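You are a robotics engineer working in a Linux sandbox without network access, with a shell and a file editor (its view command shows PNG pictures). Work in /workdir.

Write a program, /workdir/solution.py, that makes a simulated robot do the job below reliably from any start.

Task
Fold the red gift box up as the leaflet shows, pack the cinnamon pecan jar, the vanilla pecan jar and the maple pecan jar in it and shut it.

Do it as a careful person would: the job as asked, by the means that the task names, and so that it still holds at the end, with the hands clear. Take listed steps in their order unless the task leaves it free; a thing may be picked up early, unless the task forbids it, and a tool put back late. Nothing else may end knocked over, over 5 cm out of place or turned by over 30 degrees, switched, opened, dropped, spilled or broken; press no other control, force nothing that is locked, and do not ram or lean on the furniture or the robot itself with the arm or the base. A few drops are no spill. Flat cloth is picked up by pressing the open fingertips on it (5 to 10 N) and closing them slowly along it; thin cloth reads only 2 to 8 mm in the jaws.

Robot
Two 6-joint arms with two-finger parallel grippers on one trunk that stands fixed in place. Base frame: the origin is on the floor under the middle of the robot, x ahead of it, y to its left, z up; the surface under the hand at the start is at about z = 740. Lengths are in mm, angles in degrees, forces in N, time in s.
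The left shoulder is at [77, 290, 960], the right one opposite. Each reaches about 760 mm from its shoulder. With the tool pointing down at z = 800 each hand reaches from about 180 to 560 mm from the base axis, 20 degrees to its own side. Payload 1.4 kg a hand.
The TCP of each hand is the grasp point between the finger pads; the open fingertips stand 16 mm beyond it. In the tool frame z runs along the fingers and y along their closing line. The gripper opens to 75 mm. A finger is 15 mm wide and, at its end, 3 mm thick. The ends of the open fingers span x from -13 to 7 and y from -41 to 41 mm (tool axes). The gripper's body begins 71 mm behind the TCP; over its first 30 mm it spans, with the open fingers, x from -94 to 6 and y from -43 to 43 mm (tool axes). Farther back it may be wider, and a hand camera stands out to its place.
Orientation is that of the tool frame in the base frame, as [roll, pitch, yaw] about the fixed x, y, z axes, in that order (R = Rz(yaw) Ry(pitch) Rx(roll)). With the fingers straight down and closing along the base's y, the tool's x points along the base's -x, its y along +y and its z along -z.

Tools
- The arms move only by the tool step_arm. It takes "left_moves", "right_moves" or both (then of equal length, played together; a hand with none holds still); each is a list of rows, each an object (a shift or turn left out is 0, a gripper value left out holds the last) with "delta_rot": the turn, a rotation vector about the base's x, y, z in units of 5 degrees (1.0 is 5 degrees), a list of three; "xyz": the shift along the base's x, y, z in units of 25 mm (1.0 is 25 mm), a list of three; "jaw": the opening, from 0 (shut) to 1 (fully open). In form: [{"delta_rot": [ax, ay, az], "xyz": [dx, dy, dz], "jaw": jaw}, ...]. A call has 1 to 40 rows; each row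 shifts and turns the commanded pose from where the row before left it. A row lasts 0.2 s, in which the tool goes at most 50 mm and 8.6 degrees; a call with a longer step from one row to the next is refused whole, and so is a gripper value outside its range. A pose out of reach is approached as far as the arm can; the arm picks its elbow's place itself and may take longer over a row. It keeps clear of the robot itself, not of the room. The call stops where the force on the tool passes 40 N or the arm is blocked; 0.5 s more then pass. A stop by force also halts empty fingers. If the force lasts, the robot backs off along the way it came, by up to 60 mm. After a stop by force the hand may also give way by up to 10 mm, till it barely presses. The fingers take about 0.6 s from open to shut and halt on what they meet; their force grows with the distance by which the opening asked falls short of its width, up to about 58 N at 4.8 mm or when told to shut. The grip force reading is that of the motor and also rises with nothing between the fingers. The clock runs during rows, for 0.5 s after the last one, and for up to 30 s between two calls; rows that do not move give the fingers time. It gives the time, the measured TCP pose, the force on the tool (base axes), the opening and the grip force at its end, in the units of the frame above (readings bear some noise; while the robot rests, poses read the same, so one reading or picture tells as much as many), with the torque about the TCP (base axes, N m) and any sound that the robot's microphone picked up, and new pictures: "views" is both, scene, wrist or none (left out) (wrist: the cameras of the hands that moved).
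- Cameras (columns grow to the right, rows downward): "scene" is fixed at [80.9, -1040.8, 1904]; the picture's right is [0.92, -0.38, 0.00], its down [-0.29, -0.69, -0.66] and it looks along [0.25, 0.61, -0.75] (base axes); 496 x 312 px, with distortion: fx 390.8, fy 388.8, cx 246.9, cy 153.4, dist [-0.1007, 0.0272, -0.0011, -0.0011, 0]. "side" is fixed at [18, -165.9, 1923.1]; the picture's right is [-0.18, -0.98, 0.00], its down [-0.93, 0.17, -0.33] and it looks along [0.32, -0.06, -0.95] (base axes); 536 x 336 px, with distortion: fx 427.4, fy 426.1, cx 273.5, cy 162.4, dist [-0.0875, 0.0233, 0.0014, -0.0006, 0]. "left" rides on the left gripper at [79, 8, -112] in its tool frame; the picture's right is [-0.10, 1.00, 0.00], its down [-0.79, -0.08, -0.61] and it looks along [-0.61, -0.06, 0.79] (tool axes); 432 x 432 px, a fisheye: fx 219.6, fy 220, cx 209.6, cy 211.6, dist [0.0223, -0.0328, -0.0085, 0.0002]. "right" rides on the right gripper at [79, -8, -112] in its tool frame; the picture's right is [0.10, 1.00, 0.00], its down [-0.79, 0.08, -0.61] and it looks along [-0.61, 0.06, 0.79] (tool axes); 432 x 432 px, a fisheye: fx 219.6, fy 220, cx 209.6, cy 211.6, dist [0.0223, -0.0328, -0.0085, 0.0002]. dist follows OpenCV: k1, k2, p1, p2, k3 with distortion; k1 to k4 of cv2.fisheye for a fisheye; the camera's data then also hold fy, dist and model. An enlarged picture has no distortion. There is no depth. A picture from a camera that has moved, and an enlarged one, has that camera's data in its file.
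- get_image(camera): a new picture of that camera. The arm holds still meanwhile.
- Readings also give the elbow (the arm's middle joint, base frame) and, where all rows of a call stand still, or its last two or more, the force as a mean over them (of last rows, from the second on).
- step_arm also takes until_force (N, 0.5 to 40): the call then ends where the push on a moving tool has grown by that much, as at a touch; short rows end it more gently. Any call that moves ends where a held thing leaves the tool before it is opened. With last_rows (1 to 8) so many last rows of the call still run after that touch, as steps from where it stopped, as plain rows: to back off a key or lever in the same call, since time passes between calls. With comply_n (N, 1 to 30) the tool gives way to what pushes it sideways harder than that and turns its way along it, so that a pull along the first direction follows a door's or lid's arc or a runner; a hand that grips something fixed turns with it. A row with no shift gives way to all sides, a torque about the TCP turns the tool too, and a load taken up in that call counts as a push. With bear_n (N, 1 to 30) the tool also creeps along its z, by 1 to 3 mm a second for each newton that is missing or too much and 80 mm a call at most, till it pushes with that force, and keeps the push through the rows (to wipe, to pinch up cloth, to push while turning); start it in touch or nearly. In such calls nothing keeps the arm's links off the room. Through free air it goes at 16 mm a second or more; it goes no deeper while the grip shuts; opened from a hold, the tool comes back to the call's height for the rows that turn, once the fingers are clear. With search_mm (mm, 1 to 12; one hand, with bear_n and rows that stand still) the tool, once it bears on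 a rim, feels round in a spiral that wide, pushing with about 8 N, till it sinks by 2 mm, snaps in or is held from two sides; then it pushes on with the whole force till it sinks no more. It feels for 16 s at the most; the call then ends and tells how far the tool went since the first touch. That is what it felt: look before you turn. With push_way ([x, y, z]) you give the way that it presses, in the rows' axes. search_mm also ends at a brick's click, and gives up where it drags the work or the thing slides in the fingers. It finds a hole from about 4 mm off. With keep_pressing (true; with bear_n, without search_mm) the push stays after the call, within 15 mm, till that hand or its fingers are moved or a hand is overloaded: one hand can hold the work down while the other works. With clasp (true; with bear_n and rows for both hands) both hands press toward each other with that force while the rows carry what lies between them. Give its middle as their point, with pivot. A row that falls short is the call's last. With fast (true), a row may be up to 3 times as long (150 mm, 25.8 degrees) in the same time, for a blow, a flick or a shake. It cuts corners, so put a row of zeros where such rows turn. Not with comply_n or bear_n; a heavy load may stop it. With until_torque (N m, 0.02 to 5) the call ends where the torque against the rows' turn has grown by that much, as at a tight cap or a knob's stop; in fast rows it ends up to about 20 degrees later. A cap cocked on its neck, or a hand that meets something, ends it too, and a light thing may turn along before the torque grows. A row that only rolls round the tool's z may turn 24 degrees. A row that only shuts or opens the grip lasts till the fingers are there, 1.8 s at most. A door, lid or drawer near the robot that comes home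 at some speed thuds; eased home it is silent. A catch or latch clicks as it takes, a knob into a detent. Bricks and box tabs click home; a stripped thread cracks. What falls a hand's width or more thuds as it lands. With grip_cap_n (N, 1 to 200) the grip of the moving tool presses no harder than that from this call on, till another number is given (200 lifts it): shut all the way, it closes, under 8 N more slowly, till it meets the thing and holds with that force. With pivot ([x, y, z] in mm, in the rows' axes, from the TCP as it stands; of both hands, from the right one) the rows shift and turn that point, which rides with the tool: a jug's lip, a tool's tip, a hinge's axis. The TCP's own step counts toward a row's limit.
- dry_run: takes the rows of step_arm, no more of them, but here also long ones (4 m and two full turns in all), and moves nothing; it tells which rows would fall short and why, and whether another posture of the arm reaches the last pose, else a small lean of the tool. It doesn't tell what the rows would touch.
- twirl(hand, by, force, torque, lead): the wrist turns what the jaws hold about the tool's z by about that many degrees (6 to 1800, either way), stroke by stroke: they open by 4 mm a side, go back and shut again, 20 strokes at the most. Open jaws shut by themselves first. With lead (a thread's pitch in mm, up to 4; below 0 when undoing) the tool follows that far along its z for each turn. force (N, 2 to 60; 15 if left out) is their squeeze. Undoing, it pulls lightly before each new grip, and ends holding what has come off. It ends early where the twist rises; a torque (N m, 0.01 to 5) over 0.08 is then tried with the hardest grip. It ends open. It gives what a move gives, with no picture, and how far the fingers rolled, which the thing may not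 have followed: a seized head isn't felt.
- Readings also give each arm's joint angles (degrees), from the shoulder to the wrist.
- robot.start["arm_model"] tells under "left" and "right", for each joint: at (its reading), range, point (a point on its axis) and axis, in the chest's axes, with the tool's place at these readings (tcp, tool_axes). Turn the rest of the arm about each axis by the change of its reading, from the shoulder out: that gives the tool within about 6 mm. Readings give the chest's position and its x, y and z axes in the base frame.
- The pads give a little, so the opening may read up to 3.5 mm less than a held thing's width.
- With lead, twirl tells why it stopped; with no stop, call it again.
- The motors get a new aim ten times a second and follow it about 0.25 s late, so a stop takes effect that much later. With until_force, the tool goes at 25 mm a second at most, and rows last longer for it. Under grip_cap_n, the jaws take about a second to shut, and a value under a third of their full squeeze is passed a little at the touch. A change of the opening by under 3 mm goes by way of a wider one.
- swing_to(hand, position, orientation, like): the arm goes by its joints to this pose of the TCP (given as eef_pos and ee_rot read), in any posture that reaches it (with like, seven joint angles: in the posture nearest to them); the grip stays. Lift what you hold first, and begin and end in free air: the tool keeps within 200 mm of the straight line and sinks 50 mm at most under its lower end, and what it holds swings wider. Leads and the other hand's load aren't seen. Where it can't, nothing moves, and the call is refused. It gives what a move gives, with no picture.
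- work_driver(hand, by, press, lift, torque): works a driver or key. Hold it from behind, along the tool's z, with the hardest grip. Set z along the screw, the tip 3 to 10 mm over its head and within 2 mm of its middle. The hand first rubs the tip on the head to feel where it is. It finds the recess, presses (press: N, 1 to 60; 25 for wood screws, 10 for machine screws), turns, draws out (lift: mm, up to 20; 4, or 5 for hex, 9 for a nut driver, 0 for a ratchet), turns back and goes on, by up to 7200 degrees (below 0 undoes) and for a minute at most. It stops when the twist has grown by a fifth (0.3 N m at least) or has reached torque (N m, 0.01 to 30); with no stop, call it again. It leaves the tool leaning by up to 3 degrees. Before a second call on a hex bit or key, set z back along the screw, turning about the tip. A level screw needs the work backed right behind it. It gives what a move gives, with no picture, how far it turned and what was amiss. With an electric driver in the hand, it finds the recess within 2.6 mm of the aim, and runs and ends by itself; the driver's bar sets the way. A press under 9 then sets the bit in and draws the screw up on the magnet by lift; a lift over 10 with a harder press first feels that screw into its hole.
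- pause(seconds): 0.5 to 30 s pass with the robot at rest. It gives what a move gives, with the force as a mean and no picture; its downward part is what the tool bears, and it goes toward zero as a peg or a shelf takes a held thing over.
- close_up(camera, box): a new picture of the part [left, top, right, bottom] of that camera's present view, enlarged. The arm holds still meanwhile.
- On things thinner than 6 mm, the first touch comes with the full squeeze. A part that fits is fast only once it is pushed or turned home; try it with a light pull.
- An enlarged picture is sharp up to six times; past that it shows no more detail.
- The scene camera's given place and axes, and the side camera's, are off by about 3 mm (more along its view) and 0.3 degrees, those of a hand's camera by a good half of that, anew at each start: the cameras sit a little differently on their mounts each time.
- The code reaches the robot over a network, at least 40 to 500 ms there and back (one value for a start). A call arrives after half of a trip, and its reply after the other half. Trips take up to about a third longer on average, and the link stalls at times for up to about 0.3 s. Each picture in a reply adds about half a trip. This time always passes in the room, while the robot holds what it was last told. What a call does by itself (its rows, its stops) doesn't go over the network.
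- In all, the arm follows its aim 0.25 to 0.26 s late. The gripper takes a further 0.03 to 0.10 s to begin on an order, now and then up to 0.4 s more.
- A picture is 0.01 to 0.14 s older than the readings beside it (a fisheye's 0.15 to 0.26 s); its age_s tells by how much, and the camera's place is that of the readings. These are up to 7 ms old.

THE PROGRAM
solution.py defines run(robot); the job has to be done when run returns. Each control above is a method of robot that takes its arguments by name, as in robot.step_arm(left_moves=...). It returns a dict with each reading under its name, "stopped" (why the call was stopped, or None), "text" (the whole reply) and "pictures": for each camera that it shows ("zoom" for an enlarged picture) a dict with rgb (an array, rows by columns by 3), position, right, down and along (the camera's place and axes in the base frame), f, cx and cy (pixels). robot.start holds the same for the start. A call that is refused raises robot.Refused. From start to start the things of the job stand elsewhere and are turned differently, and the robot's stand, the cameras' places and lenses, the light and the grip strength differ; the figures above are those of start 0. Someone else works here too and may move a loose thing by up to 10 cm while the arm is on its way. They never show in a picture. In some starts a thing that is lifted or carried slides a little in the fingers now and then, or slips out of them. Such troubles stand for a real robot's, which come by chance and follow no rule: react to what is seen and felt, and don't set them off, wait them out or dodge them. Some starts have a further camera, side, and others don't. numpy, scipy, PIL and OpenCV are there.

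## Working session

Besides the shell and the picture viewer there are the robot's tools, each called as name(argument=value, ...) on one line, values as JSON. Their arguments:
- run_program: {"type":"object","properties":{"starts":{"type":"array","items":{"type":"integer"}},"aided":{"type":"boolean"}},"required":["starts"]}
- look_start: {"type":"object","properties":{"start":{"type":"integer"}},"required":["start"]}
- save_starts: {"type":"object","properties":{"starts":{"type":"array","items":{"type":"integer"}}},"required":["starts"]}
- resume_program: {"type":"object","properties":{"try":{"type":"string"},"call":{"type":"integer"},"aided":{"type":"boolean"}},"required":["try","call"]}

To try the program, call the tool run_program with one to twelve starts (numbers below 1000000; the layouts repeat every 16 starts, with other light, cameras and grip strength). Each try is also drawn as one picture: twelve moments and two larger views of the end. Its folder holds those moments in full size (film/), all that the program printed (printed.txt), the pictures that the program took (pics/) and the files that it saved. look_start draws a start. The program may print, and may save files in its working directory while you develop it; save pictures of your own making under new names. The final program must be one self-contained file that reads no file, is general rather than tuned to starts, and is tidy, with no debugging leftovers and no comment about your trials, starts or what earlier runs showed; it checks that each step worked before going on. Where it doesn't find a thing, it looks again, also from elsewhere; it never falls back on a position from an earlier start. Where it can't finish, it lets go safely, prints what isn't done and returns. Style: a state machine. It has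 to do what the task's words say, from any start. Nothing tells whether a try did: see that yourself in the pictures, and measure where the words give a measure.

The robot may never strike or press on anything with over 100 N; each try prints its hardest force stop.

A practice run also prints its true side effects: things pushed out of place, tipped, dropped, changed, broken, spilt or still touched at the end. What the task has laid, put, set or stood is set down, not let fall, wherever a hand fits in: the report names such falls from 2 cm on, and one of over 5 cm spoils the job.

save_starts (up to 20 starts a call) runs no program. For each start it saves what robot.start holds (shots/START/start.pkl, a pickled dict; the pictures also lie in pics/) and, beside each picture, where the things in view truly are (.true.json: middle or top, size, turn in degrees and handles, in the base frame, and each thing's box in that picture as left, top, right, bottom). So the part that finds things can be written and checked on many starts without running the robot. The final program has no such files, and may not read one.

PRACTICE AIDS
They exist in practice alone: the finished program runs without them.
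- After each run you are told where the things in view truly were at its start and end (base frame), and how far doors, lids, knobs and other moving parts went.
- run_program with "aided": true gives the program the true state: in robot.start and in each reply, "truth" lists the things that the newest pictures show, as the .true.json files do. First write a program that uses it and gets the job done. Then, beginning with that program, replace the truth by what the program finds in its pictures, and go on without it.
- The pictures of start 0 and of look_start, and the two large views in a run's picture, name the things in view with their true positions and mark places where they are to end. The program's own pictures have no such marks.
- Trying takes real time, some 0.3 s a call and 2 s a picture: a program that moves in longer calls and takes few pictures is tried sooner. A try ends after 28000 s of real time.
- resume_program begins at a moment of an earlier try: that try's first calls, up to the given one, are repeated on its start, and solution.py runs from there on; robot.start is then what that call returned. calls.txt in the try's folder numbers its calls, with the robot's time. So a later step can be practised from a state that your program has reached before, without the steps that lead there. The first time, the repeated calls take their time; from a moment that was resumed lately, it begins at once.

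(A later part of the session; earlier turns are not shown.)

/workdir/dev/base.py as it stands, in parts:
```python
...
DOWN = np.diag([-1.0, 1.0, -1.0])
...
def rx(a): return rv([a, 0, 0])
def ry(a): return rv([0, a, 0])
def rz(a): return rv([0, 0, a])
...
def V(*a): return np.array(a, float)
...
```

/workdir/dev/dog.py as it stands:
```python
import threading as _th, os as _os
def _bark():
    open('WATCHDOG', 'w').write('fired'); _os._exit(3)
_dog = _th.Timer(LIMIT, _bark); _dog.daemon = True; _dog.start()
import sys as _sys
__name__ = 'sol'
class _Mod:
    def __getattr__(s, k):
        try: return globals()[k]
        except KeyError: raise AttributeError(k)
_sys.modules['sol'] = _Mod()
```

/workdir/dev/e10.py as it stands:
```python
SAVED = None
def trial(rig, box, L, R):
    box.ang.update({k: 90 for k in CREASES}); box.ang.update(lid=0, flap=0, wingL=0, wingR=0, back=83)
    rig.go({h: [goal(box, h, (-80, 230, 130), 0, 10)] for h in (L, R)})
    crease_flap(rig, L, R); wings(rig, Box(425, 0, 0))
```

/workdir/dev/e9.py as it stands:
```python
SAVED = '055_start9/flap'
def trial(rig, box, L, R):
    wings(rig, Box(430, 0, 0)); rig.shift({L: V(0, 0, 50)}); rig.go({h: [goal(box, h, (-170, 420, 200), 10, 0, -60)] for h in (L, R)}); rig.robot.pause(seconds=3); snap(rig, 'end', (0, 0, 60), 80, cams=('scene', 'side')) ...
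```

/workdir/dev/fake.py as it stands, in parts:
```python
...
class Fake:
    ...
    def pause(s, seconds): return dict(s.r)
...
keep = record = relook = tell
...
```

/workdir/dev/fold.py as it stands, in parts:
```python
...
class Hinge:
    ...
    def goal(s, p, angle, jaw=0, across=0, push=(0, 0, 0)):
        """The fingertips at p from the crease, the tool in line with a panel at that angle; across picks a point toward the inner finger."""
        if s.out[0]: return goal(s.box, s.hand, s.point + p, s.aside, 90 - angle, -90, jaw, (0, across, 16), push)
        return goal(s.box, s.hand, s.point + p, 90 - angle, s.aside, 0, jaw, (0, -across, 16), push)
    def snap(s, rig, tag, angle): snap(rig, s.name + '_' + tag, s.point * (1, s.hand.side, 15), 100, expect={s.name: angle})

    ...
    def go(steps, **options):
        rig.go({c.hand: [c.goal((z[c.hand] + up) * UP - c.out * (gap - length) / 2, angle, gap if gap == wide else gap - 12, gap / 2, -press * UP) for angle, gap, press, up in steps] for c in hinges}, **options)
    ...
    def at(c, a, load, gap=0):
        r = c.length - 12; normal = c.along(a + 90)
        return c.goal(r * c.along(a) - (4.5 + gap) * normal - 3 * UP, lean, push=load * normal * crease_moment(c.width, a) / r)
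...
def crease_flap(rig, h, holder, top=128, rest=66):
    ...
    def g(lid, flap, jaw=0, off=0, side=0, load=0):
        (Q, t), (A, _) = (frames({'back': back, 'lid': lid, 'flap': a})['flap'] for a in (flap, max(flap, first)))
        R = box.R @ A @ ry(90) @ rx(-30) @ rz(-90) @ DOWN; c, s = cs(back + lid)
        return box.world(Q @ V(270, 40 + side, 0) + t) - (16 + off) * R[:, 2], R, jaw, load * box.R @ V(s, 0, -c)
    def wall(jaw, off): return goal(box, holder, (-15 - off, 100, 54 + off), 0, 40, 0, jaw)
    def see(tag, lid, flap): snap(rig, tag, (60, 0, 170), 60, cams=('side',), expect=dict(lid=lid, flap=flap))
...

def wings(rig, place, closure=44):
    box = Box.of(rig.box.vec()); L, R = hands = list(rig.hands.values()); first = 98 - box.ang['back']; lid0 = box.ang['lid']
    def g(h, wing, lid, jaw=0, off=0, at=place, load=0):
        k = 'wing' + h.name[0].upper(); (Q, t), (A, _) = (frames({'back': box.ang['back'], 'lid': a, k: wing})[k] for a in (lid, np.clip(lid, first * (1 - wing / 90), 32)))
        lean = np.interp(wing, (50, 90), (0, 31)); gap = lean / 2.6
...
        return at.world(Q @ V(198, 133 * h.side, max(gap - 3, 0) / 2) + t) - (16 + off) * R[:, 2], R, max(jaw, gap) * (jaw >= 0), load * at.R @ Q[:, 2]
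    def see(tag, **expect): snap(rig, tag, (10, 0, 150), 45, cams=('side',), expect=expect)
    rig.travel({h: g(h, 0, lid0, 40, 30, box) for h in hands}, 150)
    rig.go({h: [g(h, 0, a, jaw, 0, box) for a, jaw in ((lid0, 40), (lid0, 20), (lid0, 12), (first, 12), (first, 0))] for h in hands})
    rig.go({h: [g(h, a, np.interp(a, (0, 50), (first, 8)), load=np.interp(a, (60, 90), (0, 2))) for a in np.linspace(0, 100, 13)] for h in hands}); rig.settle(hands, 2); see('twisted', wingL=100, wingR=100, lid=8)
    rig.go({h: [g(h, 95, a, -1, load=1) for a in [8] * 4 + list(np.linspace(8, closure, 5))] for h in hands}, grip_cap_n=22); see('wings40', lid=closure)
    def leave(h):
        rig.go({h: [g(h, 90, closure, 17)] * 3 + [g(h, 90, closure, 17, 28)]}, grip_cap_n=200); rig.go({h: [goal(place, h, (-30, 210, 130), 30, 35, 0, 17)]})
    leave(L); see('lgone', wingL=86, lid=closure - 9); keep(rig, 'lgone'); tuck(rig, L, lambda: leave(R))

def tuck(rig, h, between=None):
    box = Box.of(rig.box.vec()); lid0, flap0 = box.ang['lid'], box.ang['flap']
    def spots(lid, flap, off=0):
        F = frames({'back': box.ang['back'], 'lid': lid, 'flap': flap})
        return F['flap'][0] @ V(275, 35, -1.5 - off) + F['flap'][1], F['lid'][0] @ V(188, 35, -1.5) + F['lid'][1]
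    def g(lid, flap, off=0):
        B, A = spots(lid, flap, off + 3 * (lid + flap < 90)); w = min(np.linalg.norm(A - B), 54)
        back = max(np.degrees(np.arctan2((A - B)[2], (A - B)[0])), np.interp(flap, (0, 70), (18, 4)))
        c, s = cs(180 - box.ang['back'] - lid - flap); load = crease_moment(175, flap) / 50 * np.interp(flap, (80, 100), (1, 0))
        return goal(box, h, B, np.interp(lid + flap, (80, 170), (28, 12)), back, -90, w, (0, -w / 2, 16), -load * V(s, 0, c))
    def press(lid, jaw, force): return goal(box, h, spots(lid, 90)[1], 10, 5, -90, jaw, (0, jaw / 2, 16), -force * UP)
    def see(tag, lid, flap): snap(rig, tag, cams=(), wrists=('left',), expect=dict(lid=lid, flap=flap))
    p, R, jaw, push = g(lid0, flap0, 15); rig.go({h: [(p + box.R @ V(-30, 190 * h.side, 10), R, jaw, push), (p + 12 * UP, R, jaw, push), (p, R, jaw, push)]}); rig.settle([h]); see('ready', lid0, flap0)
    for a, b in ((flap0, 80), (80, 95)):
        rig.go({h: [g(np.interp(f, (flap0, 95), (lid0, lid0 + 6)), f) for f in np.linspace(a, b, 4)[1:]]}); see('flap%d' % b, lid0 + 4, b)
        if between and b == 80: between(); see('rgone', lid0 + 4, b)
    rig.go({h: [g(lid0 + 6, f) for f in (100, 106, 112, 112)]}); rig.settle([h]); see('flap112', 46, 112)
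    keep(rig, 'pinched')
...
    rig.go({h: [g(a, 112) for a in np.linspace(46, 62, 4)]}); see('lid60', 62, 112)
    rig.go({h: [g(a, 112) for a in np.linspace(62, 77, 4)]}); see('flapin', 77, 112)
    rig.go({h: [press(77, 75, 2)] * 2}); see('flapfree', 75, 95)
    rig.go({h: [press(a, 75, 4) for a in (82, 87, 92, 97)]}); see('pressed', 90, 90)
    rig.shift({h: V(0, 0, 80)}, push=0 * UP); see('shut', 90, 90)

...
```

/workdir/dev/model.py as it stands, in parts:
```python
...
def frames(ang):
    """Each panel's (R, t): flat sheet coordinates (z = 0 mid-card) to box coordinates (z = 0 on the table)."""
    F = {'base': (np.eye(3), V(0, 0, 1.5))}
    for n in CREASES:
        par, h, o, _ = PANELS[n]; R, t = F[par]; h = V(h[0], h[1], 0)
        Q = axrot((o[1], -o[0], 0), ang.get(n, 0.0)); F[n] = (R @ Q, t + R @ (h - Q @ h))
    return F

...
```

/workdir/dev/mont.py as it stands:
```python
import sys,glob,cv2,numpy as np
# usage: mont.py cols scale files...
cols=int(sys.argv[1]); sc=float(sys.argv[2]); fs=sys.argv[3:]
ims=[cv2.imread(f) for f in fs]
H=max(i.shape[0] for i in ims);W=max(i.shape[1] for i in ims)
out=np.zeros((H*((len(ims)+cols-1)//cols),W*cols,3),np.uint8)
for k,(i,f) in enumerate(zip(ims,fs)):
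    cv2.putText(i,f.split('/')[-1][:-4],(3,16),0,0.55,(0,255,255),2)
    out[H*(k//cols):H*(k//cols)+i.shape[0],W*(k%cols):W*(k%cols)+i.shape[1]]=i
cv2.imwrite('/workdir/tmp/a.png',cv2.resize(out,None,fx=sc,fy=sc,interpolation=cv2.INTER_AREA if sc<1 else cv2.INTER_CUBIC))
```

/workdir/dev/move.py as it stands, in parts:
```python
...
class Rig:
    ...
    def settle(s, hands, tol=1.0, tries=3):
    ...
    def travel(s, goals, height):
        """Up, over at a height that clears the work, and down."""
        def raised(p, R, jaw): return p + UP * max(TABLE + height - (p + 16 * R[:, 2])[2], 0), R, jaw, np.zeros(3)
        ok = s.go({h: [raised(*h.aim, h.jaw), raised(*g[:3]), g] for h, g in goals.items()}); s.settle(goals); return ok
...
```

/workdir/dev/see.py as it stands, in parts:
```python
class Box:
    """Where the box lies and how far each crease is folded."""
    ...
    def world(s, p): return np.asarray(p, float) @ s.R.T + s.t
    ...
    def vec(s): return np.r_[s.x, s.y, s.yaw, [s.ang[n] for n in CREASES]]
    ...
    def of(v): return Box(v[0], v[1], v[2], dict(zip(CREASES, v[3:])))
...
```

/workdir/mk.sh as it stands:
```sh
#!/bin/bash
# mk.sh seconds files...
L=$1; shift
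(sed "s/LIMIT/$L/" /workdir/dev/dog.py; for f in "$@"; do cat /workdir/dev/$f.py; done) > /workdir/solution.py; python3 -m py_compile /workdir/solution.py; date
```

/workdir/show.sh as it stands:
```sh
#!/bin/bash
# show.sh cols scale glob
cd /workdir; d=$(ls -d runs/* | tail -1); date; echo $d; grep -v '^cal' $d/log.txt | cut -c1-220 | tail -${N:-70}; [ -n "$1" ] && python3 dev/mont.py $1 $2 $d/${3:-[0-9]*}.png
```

```bash
cd /workdir && ./show.sh 6 0.6 | sed 's/ \(bear\|fear\|inner\|outer\|top\)[LR]=[0-9]*//g'
```

```text
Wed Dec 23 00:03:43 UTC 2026
runs/058_start9
   twisted | l 14,83,145 e 3,-1,3 F -2,1,2 o13 | r 18,-74,145 e 2,3,3 F -4,-2,3 o12
# 368 twisted t 609.6 box 425 -2 742 1 0 flap=61 wingL=101 wingR=105
   wings40 | l -6,84,113 e 1,-2,10 F 1,-2,5 o13 | r -7,-80,115 e 3,1,12 F 0,2,5 o9
# 370 wings40 t 613.8 box 425 -2 741 3 0 flap=61 lid=32 wingL=95 wingR=102
   > 372 stopped in row 4 (left hand): the held thing left the tool
   lgone | l -13,214,130 e 1,1,0 F -2,0,-1 o16 | r -10,-68,125 e 3,14,22 F -1,0,0 o6
# 374 lgone t 618.8 box 416 39 763 5 12 flap=61 lid=27 wingL=82 wingR=95
KEEP lgone 374
   ready | l 11,39,195 e -1,3,-2 F 1,5,6 o55 | r -3,-116,125 e 7,7,22 F 1,-2,3 o5
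# 379 ready t 627.4 box 422 28 764 5 13 flap=78 lid=28 wingL=82 wingR=98
   flap80 | l 4,50,160 e 5,3,1 F -3,9,2 o54 | r -6,-109,126 e 10,2,23 F 2,-4,1 o7
# 381 flap80 t 629.4 box 424 0 747 7 3 flap=86 lid=28 wingL=82 wingR=103
   rgone | l 15,63,164 e 13,-13,5 F -2,5,0 o53 | r -48,-197,145 e 2,8,15 F -4,1,-1 o16
# 384 rgone t 633.2 box 427 -23 741 11 0 flap=79 lid=19 wingL=71 wingR=70
   flap95 | l 23,79,153 e 14,-19,9 F 1,2,4 o54 | r -59,-171,145 e 3,7,15 F -2,1,0 o16
# 386 flap95 t 635.3 box 430 -30 741 12 0 flap=88 lid=19 wingL=70 wingR=69
   > 387 stopped in row 4 (left hand): the held thing left the tool
   flap112 | l 12,109,132 e -4,4,-2 F -2,2,0 o51
# 392 flap112 t 642.0 box 421 -28 741 18 0 back=83 flap=78 lid=18 wingL=55 wingR=58
KEEP pinched 392
   > 393 stopped in row 1 (left hand): the held thing left the tool
   lid46 | l 31,101,120 e 8,1,3 F 4,-1,5 o51
# 395 lid46 t 645.4 box 421 -29 741 18 0 back=83 flap=94 lid=19 wingL=51 wingR=57
   lid60 | l 23,97,105 e 11,-8,9 F 2,-1,7 o52
# 397 lid60 t 647.5 box 412 -36 741 23 0 back=83 flap=104 lid=23 wingL=43 wingR=57
   flapin | l 46,92,98 e 18,-17,23 F 3,2,14 o52
# 399 flapin t 649.7 box 407 -40 741 26 0 back=83 flap=118 lid=25 wingL=38 wingR=57
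   flapfree | l 25,109,89 e 2,-2,2 F -1,4,4 o74
# 401 flapfree t 652.0 box 407 -40 741 26 0 back=84 flap=73 lid=24 wingL=38 wingR=56
   pressed | l 23,111,78 e 5,-2,14 F -5,9,32 o74
# 403 pressed t 654.2 box 407 -40 741 26 0 back=84 flap=74 lid=26 wingL=35 wingR=55
   shut | l 20,115,142 e 1,2,-3 F 1,0,-3 o74
# 405 shut t 656.1 box 406 -40 741 27 0 flap=65 lid=16 wingL=44 wingR=54
   > 407 left hand out of reach, approached as far as the arm can: row 11 (row 11: the arm would meet the robot's body; short by 12.0 mm and 2.0 degrees)
TROUBLE out of reach
   trouble | l -123,341,198 e -8,9,-1 F 1,0,1 o15 | r -148,-355,202 e -3,-12,23 F -2,3,-1 o2
# 408 trouble t 661.4 box 406 -40 741 27 0 wingL=44 wingR=54
KEEP trouble 408
```

View /workdir/tmp/a.png

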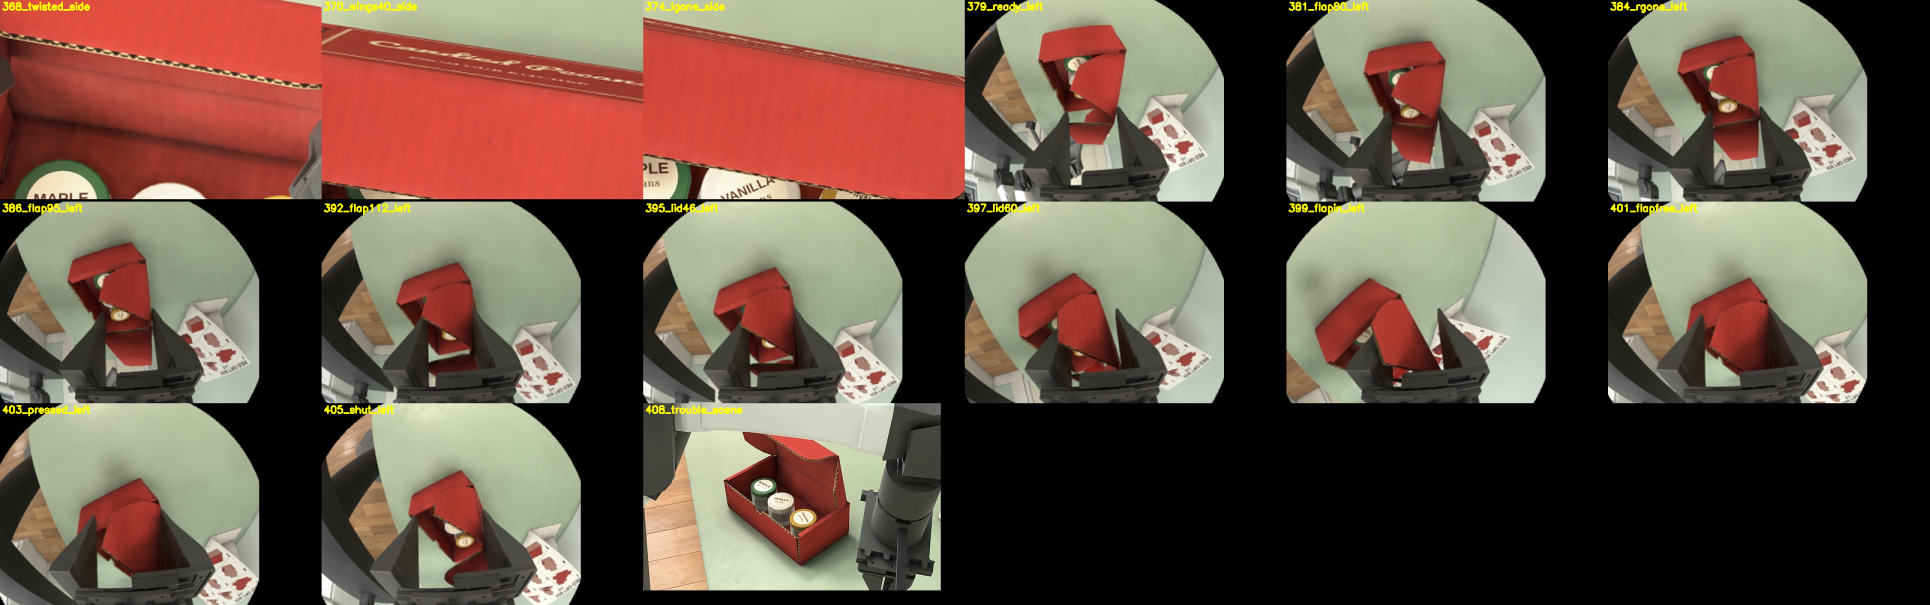

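```bash
cd /workdir; python3 - <<'E'
s=open('dev/fold.py').read()
a=s.index("def wings("); b=s.index("def tuck(")
s=s[:a]+'''def wings(rig, place, preset=76, middle=35, closure=54):
    box = Box.of(rig.box.vec()); L, R = hands = list(rig.hands.values()); first = 98 - box.ang['back']; lid0 = box.ang['lid']
    def g(h, wing, lid, jaw=0, off=0, at=place, load=0):
        k = 'wing' + h.name[0].upper(); (Q, t), (A, _) = (frames({'back': box.ang['back'], 'lid': a, k: wing})[k] for a in (lid, np.clip(lid, first, np.interp(wing, (50, 80), (80, 30)))))
        lean = np.interp(wing, (55, 90), (0, 31)); gap = lean / 2.8
        R = at.R @ A @ ry(90 + lean) @ rx(-37 * h.side) @ rz(-90 * h.side) @ DOWN
        return at.world(Q @ V(196, 132 * h.side, max(gap - 3, 0) / 2) + t) - (16 + off) * R[:, 2], R, max(jaw, gap), load * at.R @ Q[:, 2]
    def see(tag, **expect): snap(rig, tag, (-10, 0, 140), 60, cams=('side',), expect=expect)
    rig.travel({h: g(h, 0, lid0, 40, 30, box) for h in hands}, 150)
    rig.go({h: [g(h, 0, a, jaw, 0, box) for a, jaw in ((lid0, 40), (lid0, 20), (lid0, 12), (first, 12), (first, 0))] for h in hands})
    rig.go({h: [g(h, 0, a, load=a / 50) for a in np.linspace(first, preset, 8)] for h in hands}); see('preset', lid=preset)
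    rig.go({h: [g(h, 0, a) for a in np.linspace(preset, middle, 5)] + [g(h, a, middle, load=np.interp(a, (60, 90), (0, 2))) for a in np.linspace(0, 98, 13)] for h in hands}); see('twisted', wingL=98, wingR=98, lid=middle)
    rig.go({h: [g(h, 95, a, load=1.5) for a in np.linspace(middle, closure, 4)] for h in hands}); see('wings', wingL=95, wingR=95, lid=closure)
    rig.go({h: [g(h, 90, closure - 6, 17)] * 3 + [g(h, 90, closure - 6, 17, 28), goal(place, h, (-30, 210, 130), 30, 35, 0, 17)] for h in hands}); see('free', wingL=87, wingR=87, lid=42)

'''+s[b:]
s=s.replace("V(275, 35,","V(275, 0,").replace("V(188, 35,","V(188, 0,")
s=s.replace("        if between and b == 80: between(); see('rgone', lid0 + 4, b)\n","").replace("rig.go({h: [g(a, 112) for a in np.linspace(lid0 + 6, 46, 4)]}); see('lid46', 46, 112)\n    ","").replace("np.linspace(46, 62, 4)","np.linspace(lid0 + 6, 62, 4)")
open('dev/fold.py','w').write(s)
open('dev/e9.py','w').write('''SAVED = '055_start9/flap'
def trial(rig, box, L, R):
    wings(rig, Box(430, 0, 0)); keep(rig, 'wings')
    if min(box.ang['wingL'], box.ang['wingR']) < 84: return
    tuck(rig, L); rig.go({h: [goal(box, h, (-170, 420, 130), 10, 0, -60)] for h in (L, R)}); rig.robot.pause(seconds=3); snap(rig, 'end', (0, 0, 60), 80, cams=('scene', 'side')); snap(rig, 'end', (-30, 0, 60), 30, cams=('side',))
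''')
E
echo '    tuck(rig, L)' >> dev/e10.py; ./mk.sh 600 base model see move exp fold e10 && python3 dev/fake.py 425 0 0 | cut -c1-200 | sed -n '4,8p' && ./mk.sh 600 base model see move exp fold e9
```

```text
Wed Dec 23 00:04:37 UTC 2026
TROUBLE the left hand cannot reach [ 408.  142.  837.  -46.  -57. -116.] [ 25.1  38.5 163.6 -88.   76.8 -81. ]
trouble        t=22  | 
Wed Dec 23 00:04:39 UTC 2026
```

```bash
cd /workdir && sed -i 's/rx(-37 \* h.side)/rx(-np.interp(lid - wing, (20, 70), (37, 22)) * h.side)/; s/preset=76/preset=74/' dev/fold.py; sed -i 's/Box(425/Box(440/' dev/e10.py; sed -i 's/Box(430/Box(440/' dev/e9.py; ./mk.sh 600 base model see move exp fold e10 && python3 dev/fake.py 440 0 0 | cut -c1-200 | sed -n '4,10p' && ./mk.sh 600 base model see move exp fold e9
```

```text
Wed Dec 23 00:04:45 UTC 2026
preset         t=26  | l:finger-wingL 0 z1..16, r:finger-wingR 0 z1..16
twisted        t=34  | l:finger-flap 4 z-25..-25, l:finger-wingL 0 z3..16, r:finger-flap 4 z-25..-25, r:finger-wingR 0 z3..16
wings          t=35  | l:finger-flap 0 z-32..-32, l:finger-wingL 0 z0..16, r:finger-flap 0 z-32..-32, r:finger-wingR 0 z0..16
free           t=38  | 
ready          t=43  | 
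flap80         t=44  | l:finger-lid 0 z16..16, l:finger-flap 0 z13..16
flap95         t=45  | l:finger-lid 0 z4..16, l:finger-flap 0 z10..16
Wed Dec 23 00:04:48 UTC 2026
```

resume_program(try="055_start9", call=357, aided=true)

```text
start 9: the program ran to its end; ended at 621 s after 15 calls; force stops 0; side effects: none; picture: runs/059_start9/film.png
truly, at the start (base frame, mm): red gift box middle [388.0, 30.0, 741.0], turned -82.0 degrees; cinnamon pecan jar middle [518.0, 240.0, 761.0], turned -59.0 degrees; red gift box inside top [392.0, 31.0, 743.0], turned -82.0 degrees; vanilla pecan jar middle [604.0, 217.0, 761.0], turned 11.0 degrees; maple pecan jar middle [361.0, -273.0, 761.0], turned -90.0 degrees; red gift box right front ear middle [319.0, -106.0, 741.0], turned to -0.0 degrees (shut 90.0, open 0.0); red gift box right outer wall middle [407.0, -104.0, 741.0], turned to -0.0 degrees (shut 90.0, open 0.0); red gift box front wall middle [300.0, 18.0, 741.0], turned to 0.0 degrees (shut 90.0, open 0.0); red gift box right wall top middle [412.0, -140.0, 741.0], turned to 0.0 degrees (shut 90.0, open 0.0); red gift box right inner wall middle [417.0, -175.0, 741.0], turned to 0.0 degrees (shut 90.0, open 0.0); red gift box right back ear middle [492.0, -81.0, 741.0], turned to 0.0 degrees (shut 90.0, open 0.0); large flame ring middle [355.0, 380.0, 749.0], turned -81.0 degrees; red gift box back wall middle [476.0, 43.0, 741.0], turned to -0.0 degrees (shut 90.0, open 0.0); red gift box left front ear middle [284.0, 142.0, 741.0], turned to -0.0 degrees (shut 90.0, open 0.0); red gift box left outer wall middle [369.0, 165.0, 741.0], turned to -0.0 degrees (shut 90.0, open 0.0); red gift box right lid wing middle [579.0, -60.0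, 741.0], turned to 0.0 degrees (shut 90.0, open 0.0)
truly, at the end (base frame, mm): red gift box middle [438.0, 15.0, 741.0], turned -90.0 degrees; cinnamon pecan jar middle [436.0, -41.0, 765.0], turned -110.0 degrees; red gift box inside top [442.0, 15.0, 743.0], turned -90.0 degrees; vanilla pecan jar middle [431.0, 6.0, 765.0], turned -55.0 degrees; maple pecan jar middle [433.0, 54.0, 764.0], turned -82.0 degrees; red gift box left lid wing middle [471.0, 117.0, 856.0], turned to 67.2 degrees (shut 90.0, open 0.0); red gift box left wall top middle [437.0, 118.0, 808.0], turned to 60.0 degrees (shut 90.0, open 0.0); red gift box left front ear middle [403.0, 115.0, 775.0], turned to 89.1 degrees (shut 90.0, open 0.0); red gift box left outer wall middle [437.0, 120.0, 774.0], turned to 87.6 degrees (shut 90.0, open 0.0); red gift box right lid wing middle [481.0, -96.0, 858.0], turned to 34.6 degrees (shut 90.0, open 0.0); red gift box right wall top middle [439.0, -86.0, 807.0], turned to 75.5 degrees (shut 90.0, open 0.0); red gift box left inner wall middle [438.0, 97.0, 784.0], turned to 86.8 degrees (shut 90.0, open 0.0); red gift box right front ear middle [405.0, -85.0, 775.0], turned to 89.4 degrees (shut 90.0, open 0.0); red gift box right outer wall middle [439.0, -89.0, 774.0], turned to 88.9 degrees (shut 90.0, open 0.0); red gift box right inner wall middle [439.0, -75.0, 777.0], turned to 90.5 degrees (shut 90.0, open 0.0); ramekin middle [495.0, -320.0, 763.0], turned -86.0 degrees
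truly, parts that move: red gift box right front ear turns from 90 (shut) to 0 (open) degrees: -0 at the start, -0 to 93.8 on the way, 89.4 at the end; red gift box right outer wall turns from 90 (shut) to 0 (open) degrees: -0 at the start, -0 to 90.6 on the way, 88.9 at the end; red gift box front wall turns from 90 (shut) to 0 (open) degrees: 0 at the start, 0 to 87.3 on the way, 87.3 at the end; red gift box right wall top turns from 90 (shut) to 0 (open) degrees: 0 at the start, 0 to 81.6 on the way, 75.5 at the end; red gift box right inner wall turns from 90 (shut) to 0 (open) degrees: 0 at the start, 0 to 100.7 on the way, 90.5 at the end; red gift box right back ear turns from 90 (shut) to 0 (open) degrees: 0 at the start, 0 to 0 on the way, 0 at the end; red gift box back wall turns from 90 (shut) to 0 (open) degrees: -0 at the start, -0 to 82.9 on the way, 82.9 at the end; red gift box left front ear turns from 90 (shut) to 0 (open) degrees: -0 at the start, -0 to 89.5 on the way, 89.1 at the end
```

```bash
cd /workdir && ./show.sh 6 0.6 | sed 's/ \(bear\|fear\|inner\|outer\|top\)[LR]=[0-9]*//g'
```

```text
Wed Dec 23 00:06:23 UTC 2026
runs/059_start9
   preset | l -9,134,95 e 0,-1,-1 F 0,3,4 o2 | r 0,-133,97 e 0,-4,2 F 3,-4,0 o2
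# 365 preset t 604.3 box 437 0 742 2 0 lid=73 wingL=-1
   > 366 stopped in row 34 (left hand): the held thing left the tool
   twisted | l 19,88,135 e 18,5,21 F 1,8,4 o13 | r 13,-96,133 e 18,-14,19 F -7,-11,11 o13
# 368 twisted t 615.0 box 438 15 741 2 0 flap=62 lid=16 wingL=106 wingR=59
   wings | l 14,72,129 e 26,2,41 F -3,8,12 o14 | r 6,-104,127 e 25,-5,39 F -7,-11,13 o13
# 370 wings t 617.2 box 441 15 742 3 0 flap=62 lid=20 wingL=107 wingR=68
   free | l -24,190,127 e -3,-6,-3 F -4,0,0 o16 | r -45,-216,128 e -2,7,-2 F -3,1,0 o17
# 372 free t 620.4 box 438 15 741 0 0 wingL=67 wingR=34
KEEP wings 372
```

View /workdir/tmp/a.png

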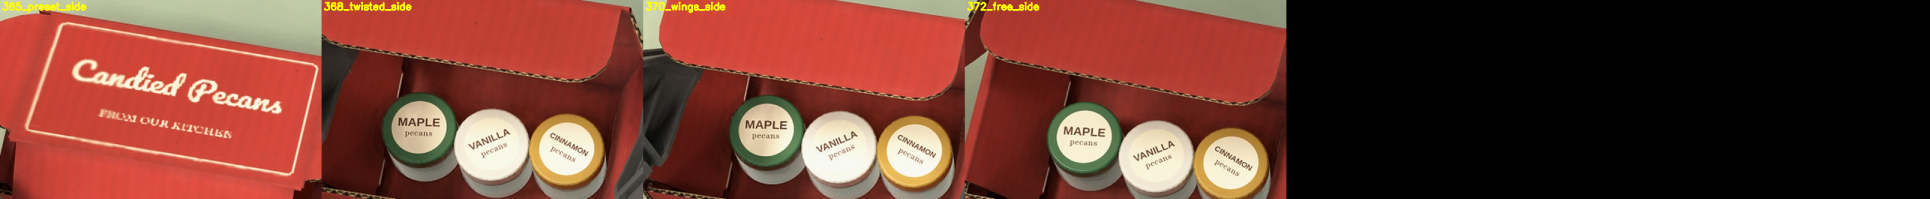

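```bash
cd /workdir; python3 - <<'E'
s=open('dev/fold.py').read()
a=s.index("def wings("); b=s.index("def tuck(")
s=s[:a]+'''def wings(rig, place):
    box = Box.of(rig.box.vec()); L, R = hands = list(rig.hands.values()); first = 98 - box.ang['back']; lid0 = box.ang['lid']; lid = 4
    def g(h, wing, lid, jaw=0, off=0, at=place):
        k = 'wing' + h.name[0].upper(); (Q, t), (A, _) = (frames({'back': box.ang['back'], 'lid': a, k: wing})[k] for a in (lid, max(lid, first * (1 - wing / 90))))
        R = at.R @ A @ ry(90) @ rx(-36 * h.side) @ rz(-90 * h.side) @ DOWN
        return at.world(Q @ V(196, 133 * h.side, 0) + t) - (16 + off) * R[:, 2], R, jaw, np.zeros(3)
    def fork(h, y, jaw, gap, force=0):
        Q, t = frames({'back': box.ang['back'], 'lid': lid})['lid']
        return goal(place, h, Q @ V(188, y, -1.5 - gap) + t, 57, 0, -90, jaw, (0, max(jaw, 12) / 2, 16), V(0, -force, 0))
    def see(tag, wing): snap(rig, tag, (40, 0, 140), 65, cams=('side',), wrists=('left',), expect=dict(wingL=wing, wingR=wing, lid=lid))
    rig.travel({h: g(h, 0, lid0, 40, 30, box) for h in hands}, 150)
    rig.go({h: [g(h, 0, a, jaw, 0, box) for a, jaw in ((lid0, 40), (lid0, 20), (lid0, 12), (first, 12), (first, 0))] for h in hands})
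    rig.go({h: [g(h, a, np.interp(a, (0, 50), (first, 7))) for a in list(np.linspace(0, 104, 13)) + [80, 60]] + [g(h, 56, lid, 30)] * 3 + [g(h, 56, lid, 30, 35)] for h in hands})
    if 'FAKE' in globals(): rig.box.x = place.x
    rig.go({h: [fork(h, 140, 44, 9)] for h in hands}); rig.settle(hands); see('creased', 54); keep(rig, 'creased')
    rig.go({h: [fork(h, 115, 44, 9), fork(h, 92, 44, 7, 4)] for h in hands}, step=10); see('fork92', 90)
    rig.go({h: [fork(h, 70, 40, 0, 4)] for h in hands}, step=10); see('fork70', 120)
    rig.go({h: [fork(h, 65, 30, 0, 2), fork(h, 62, 20, 0, 1)] + [fork(h, 62, 8, 0)] * 3 for h in hands}); see('squeezed', 168)
    rig.go({h: [fork(h, 64, 25, 0), fork(h, 75, 40, 2), fork(h, 100, 44, 5), fork(h, 160, 44, 5)] for h in hands}); see('free', 90)

'''+s[b:]
s=s.replace("R = box.R @ A @ ry(90) @ rx(-30) @ rz(-90) @ DOWN; c, s","R = box.R @ A @ ry(90) @ rx(-np.interp(flap, (20, 70), (30, 15))) @ rz(-90) @ DOWN; c, s").replace("(-15 - off, 100, 54 + off), 0, 40","(-30 - off, 100, 54 + off), 0, 40")
open('dev/fold.py','w').write(s)
open('dev/e9.py','w').write('''SAVED = '047_start9/full'
def trial(rig, box, L, R):
    wings(rig, Box(425, 0, 0)); keep(rig, 'wings')
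    if min(box.ang['wingL'], box.ang['wingR']) < 76: return
    crease_flap(rig, L, R); keep(rig, 'flap')
    tuck(rig, L); rig.go({h: [goal(box, h, (-170, 420, 130), 10, 0, -60)] for h in (L, R)}); rig.robot.pause(seconds=3); snap(rig, 'end', (0, 0, 60), 80, cams=('scene', 'side')); snap(rig, 'end', (-30, 0, 60), 30, cams=('side',))
''')
s=open('dev/e10.py').read()
import re
s=re.sub(r"crease_flap\(rig, L, R\); wings\(rig, Box\(\d+, 0, 0\)\)","wings(rig, Box(425, 0, 0)); crease_flap(rig, L, R)",s)
open('dev/e10.py','w').write(s)
E
./mk.sh 600 base model see move exp fold e10 && python3 dev/fake.py 425 0 0 | cut -c1-200 && ./mk.sh 600 base model see move exp fold e9
```

```text
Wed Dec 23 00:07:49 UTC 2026
creased        t=19 hands=-3(arms) | 
fork92         t=21  | l:finger-wingL 0 z0..16, r:finger-wingR 0 z0..16
fork70         t=22  | l:finger-lid 0 z-25..16, l:finger-flap 0 z-44..-14, l:finger-wingL 0 z-18..16, r:finger-lid 0 z-25..16, r:finger-flap 0 z-44..-14, r:finger-wingR 0 z-18..16
squeezed       t=24  | l:finger-lid 0 z-32..16, l:finger-flap 1 z-32..-14, l:finger-wingL 0 z-25..16, r:finger-lid 0 z-32..16, r:finger-flap 1 z-32..-14, r:finger-wingR 0 z-25..16
free           t=26  | 
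flap0          t=32  | l:finger-flap 0 z-12..16, r:finger-front 4 z-10..-10, r:finger-outerR 0 z-7..16, r:finger-topR 0 z-10..11, r:finger-innerR 0 z-7..16, r:finger-fearR 1 z-4..16
flaptop        t=36 hands=16(hand/arm) | l:finger-flap 0 z-7..16, r:finger-front 4 z-10..-10, r:finger-outerR 0 z-7..16, r:finger-topR 0 z-10..11, r:finger-innerR 0 z-7..16, r:finger-fearR 1 z-4..16
flaprest       t=40 hands=6(hand/arm) | 
ready          t=45 joint=5(l3) | 
flap80         t=47  | l:finger-flap 0 z16..16
flap95         t=48  | l:finger-lid 4 z16..16, l:finger-flap 0 z10..16
flap112        t=50  | 
lid60          t=52 hands=-2(arms) | l:finger-lid 0 z10..16, l:finger-flap 0 z13..16
flapin         t=53 hands=-32(arms) | l:finger-front 3 z-1..-1, l:finger-lid 0 z10..16, l:finger-flap 0 z13..16
flapfree       t=55 hands=-27(arms) | l:finger-lid 0 z10..16
pressed        t=57 hands=0(body/finger) | l:finger-lid 0 z4..13
shut           t=58 hands=-3(hand/arm) | 
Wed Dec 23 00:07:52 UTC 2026
```

```bash
cd /workdir && ls dev runs | head -100 && cat mk.sh show.sh
```

```text
dev:
base.py
cal1.py
cal2.py
dog.py
e1.py
e10.py
e2.py
e3.py
e4.py
e5.py
e6.py
e7.py
e8.py
e9.py
exp.py
fake.py
fold.py
model.py
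mont.py
move.py
off.py
see.py
stiff.py

runs:
002_start2
003_start2
004_start2
005_start0
006_start0
007_start0
008_start0
009_start9
010_start9
011_start9
012_start9
013_start9
014_start9
015_start9
016_start9
017_start9
018_start9
019_start9
020_start9
021_start9
022_start9
023_start9
024_start9
025_start9
026_start9
027_start9
028_start9
029_start9
030_start9
031_start9
032_start9
033_start9
034_start9
035_start9
036_start9
037_start9
038_start9
039_start9
040_start9
041_start9
042_start9
043_start9
044_start9
045_start9
046_start9
047_start9
048_start9
049_start9
050_start9
051_start9
052_start9
053_start9
054_start9
055_start9
056_start9
057_start9
058_start9
059_start9
#!/bin/bash
# mk.sh seconds files...
L=$1; shift
(sed "s/LIMIT/$L/" /workdir/dev/dog.py; for f in "$@"; do cat /workdir/dev/$f.py; done) > /workdir/solution.py; python3 -m py_compile /workdir/solution.py; date
#!/bin/bash
# show.sh cols scale glob
cd /workdir; d=$(ls -d runs/* | tail -1); date; echo $d; grep -v '^cal' $d/log.txt | cut -c1-220 | tail -${N:-70}; [ -n "$1" ] && python3 dev/mont.py $1 $2 $d/${3:-[0-9]*}.png
```

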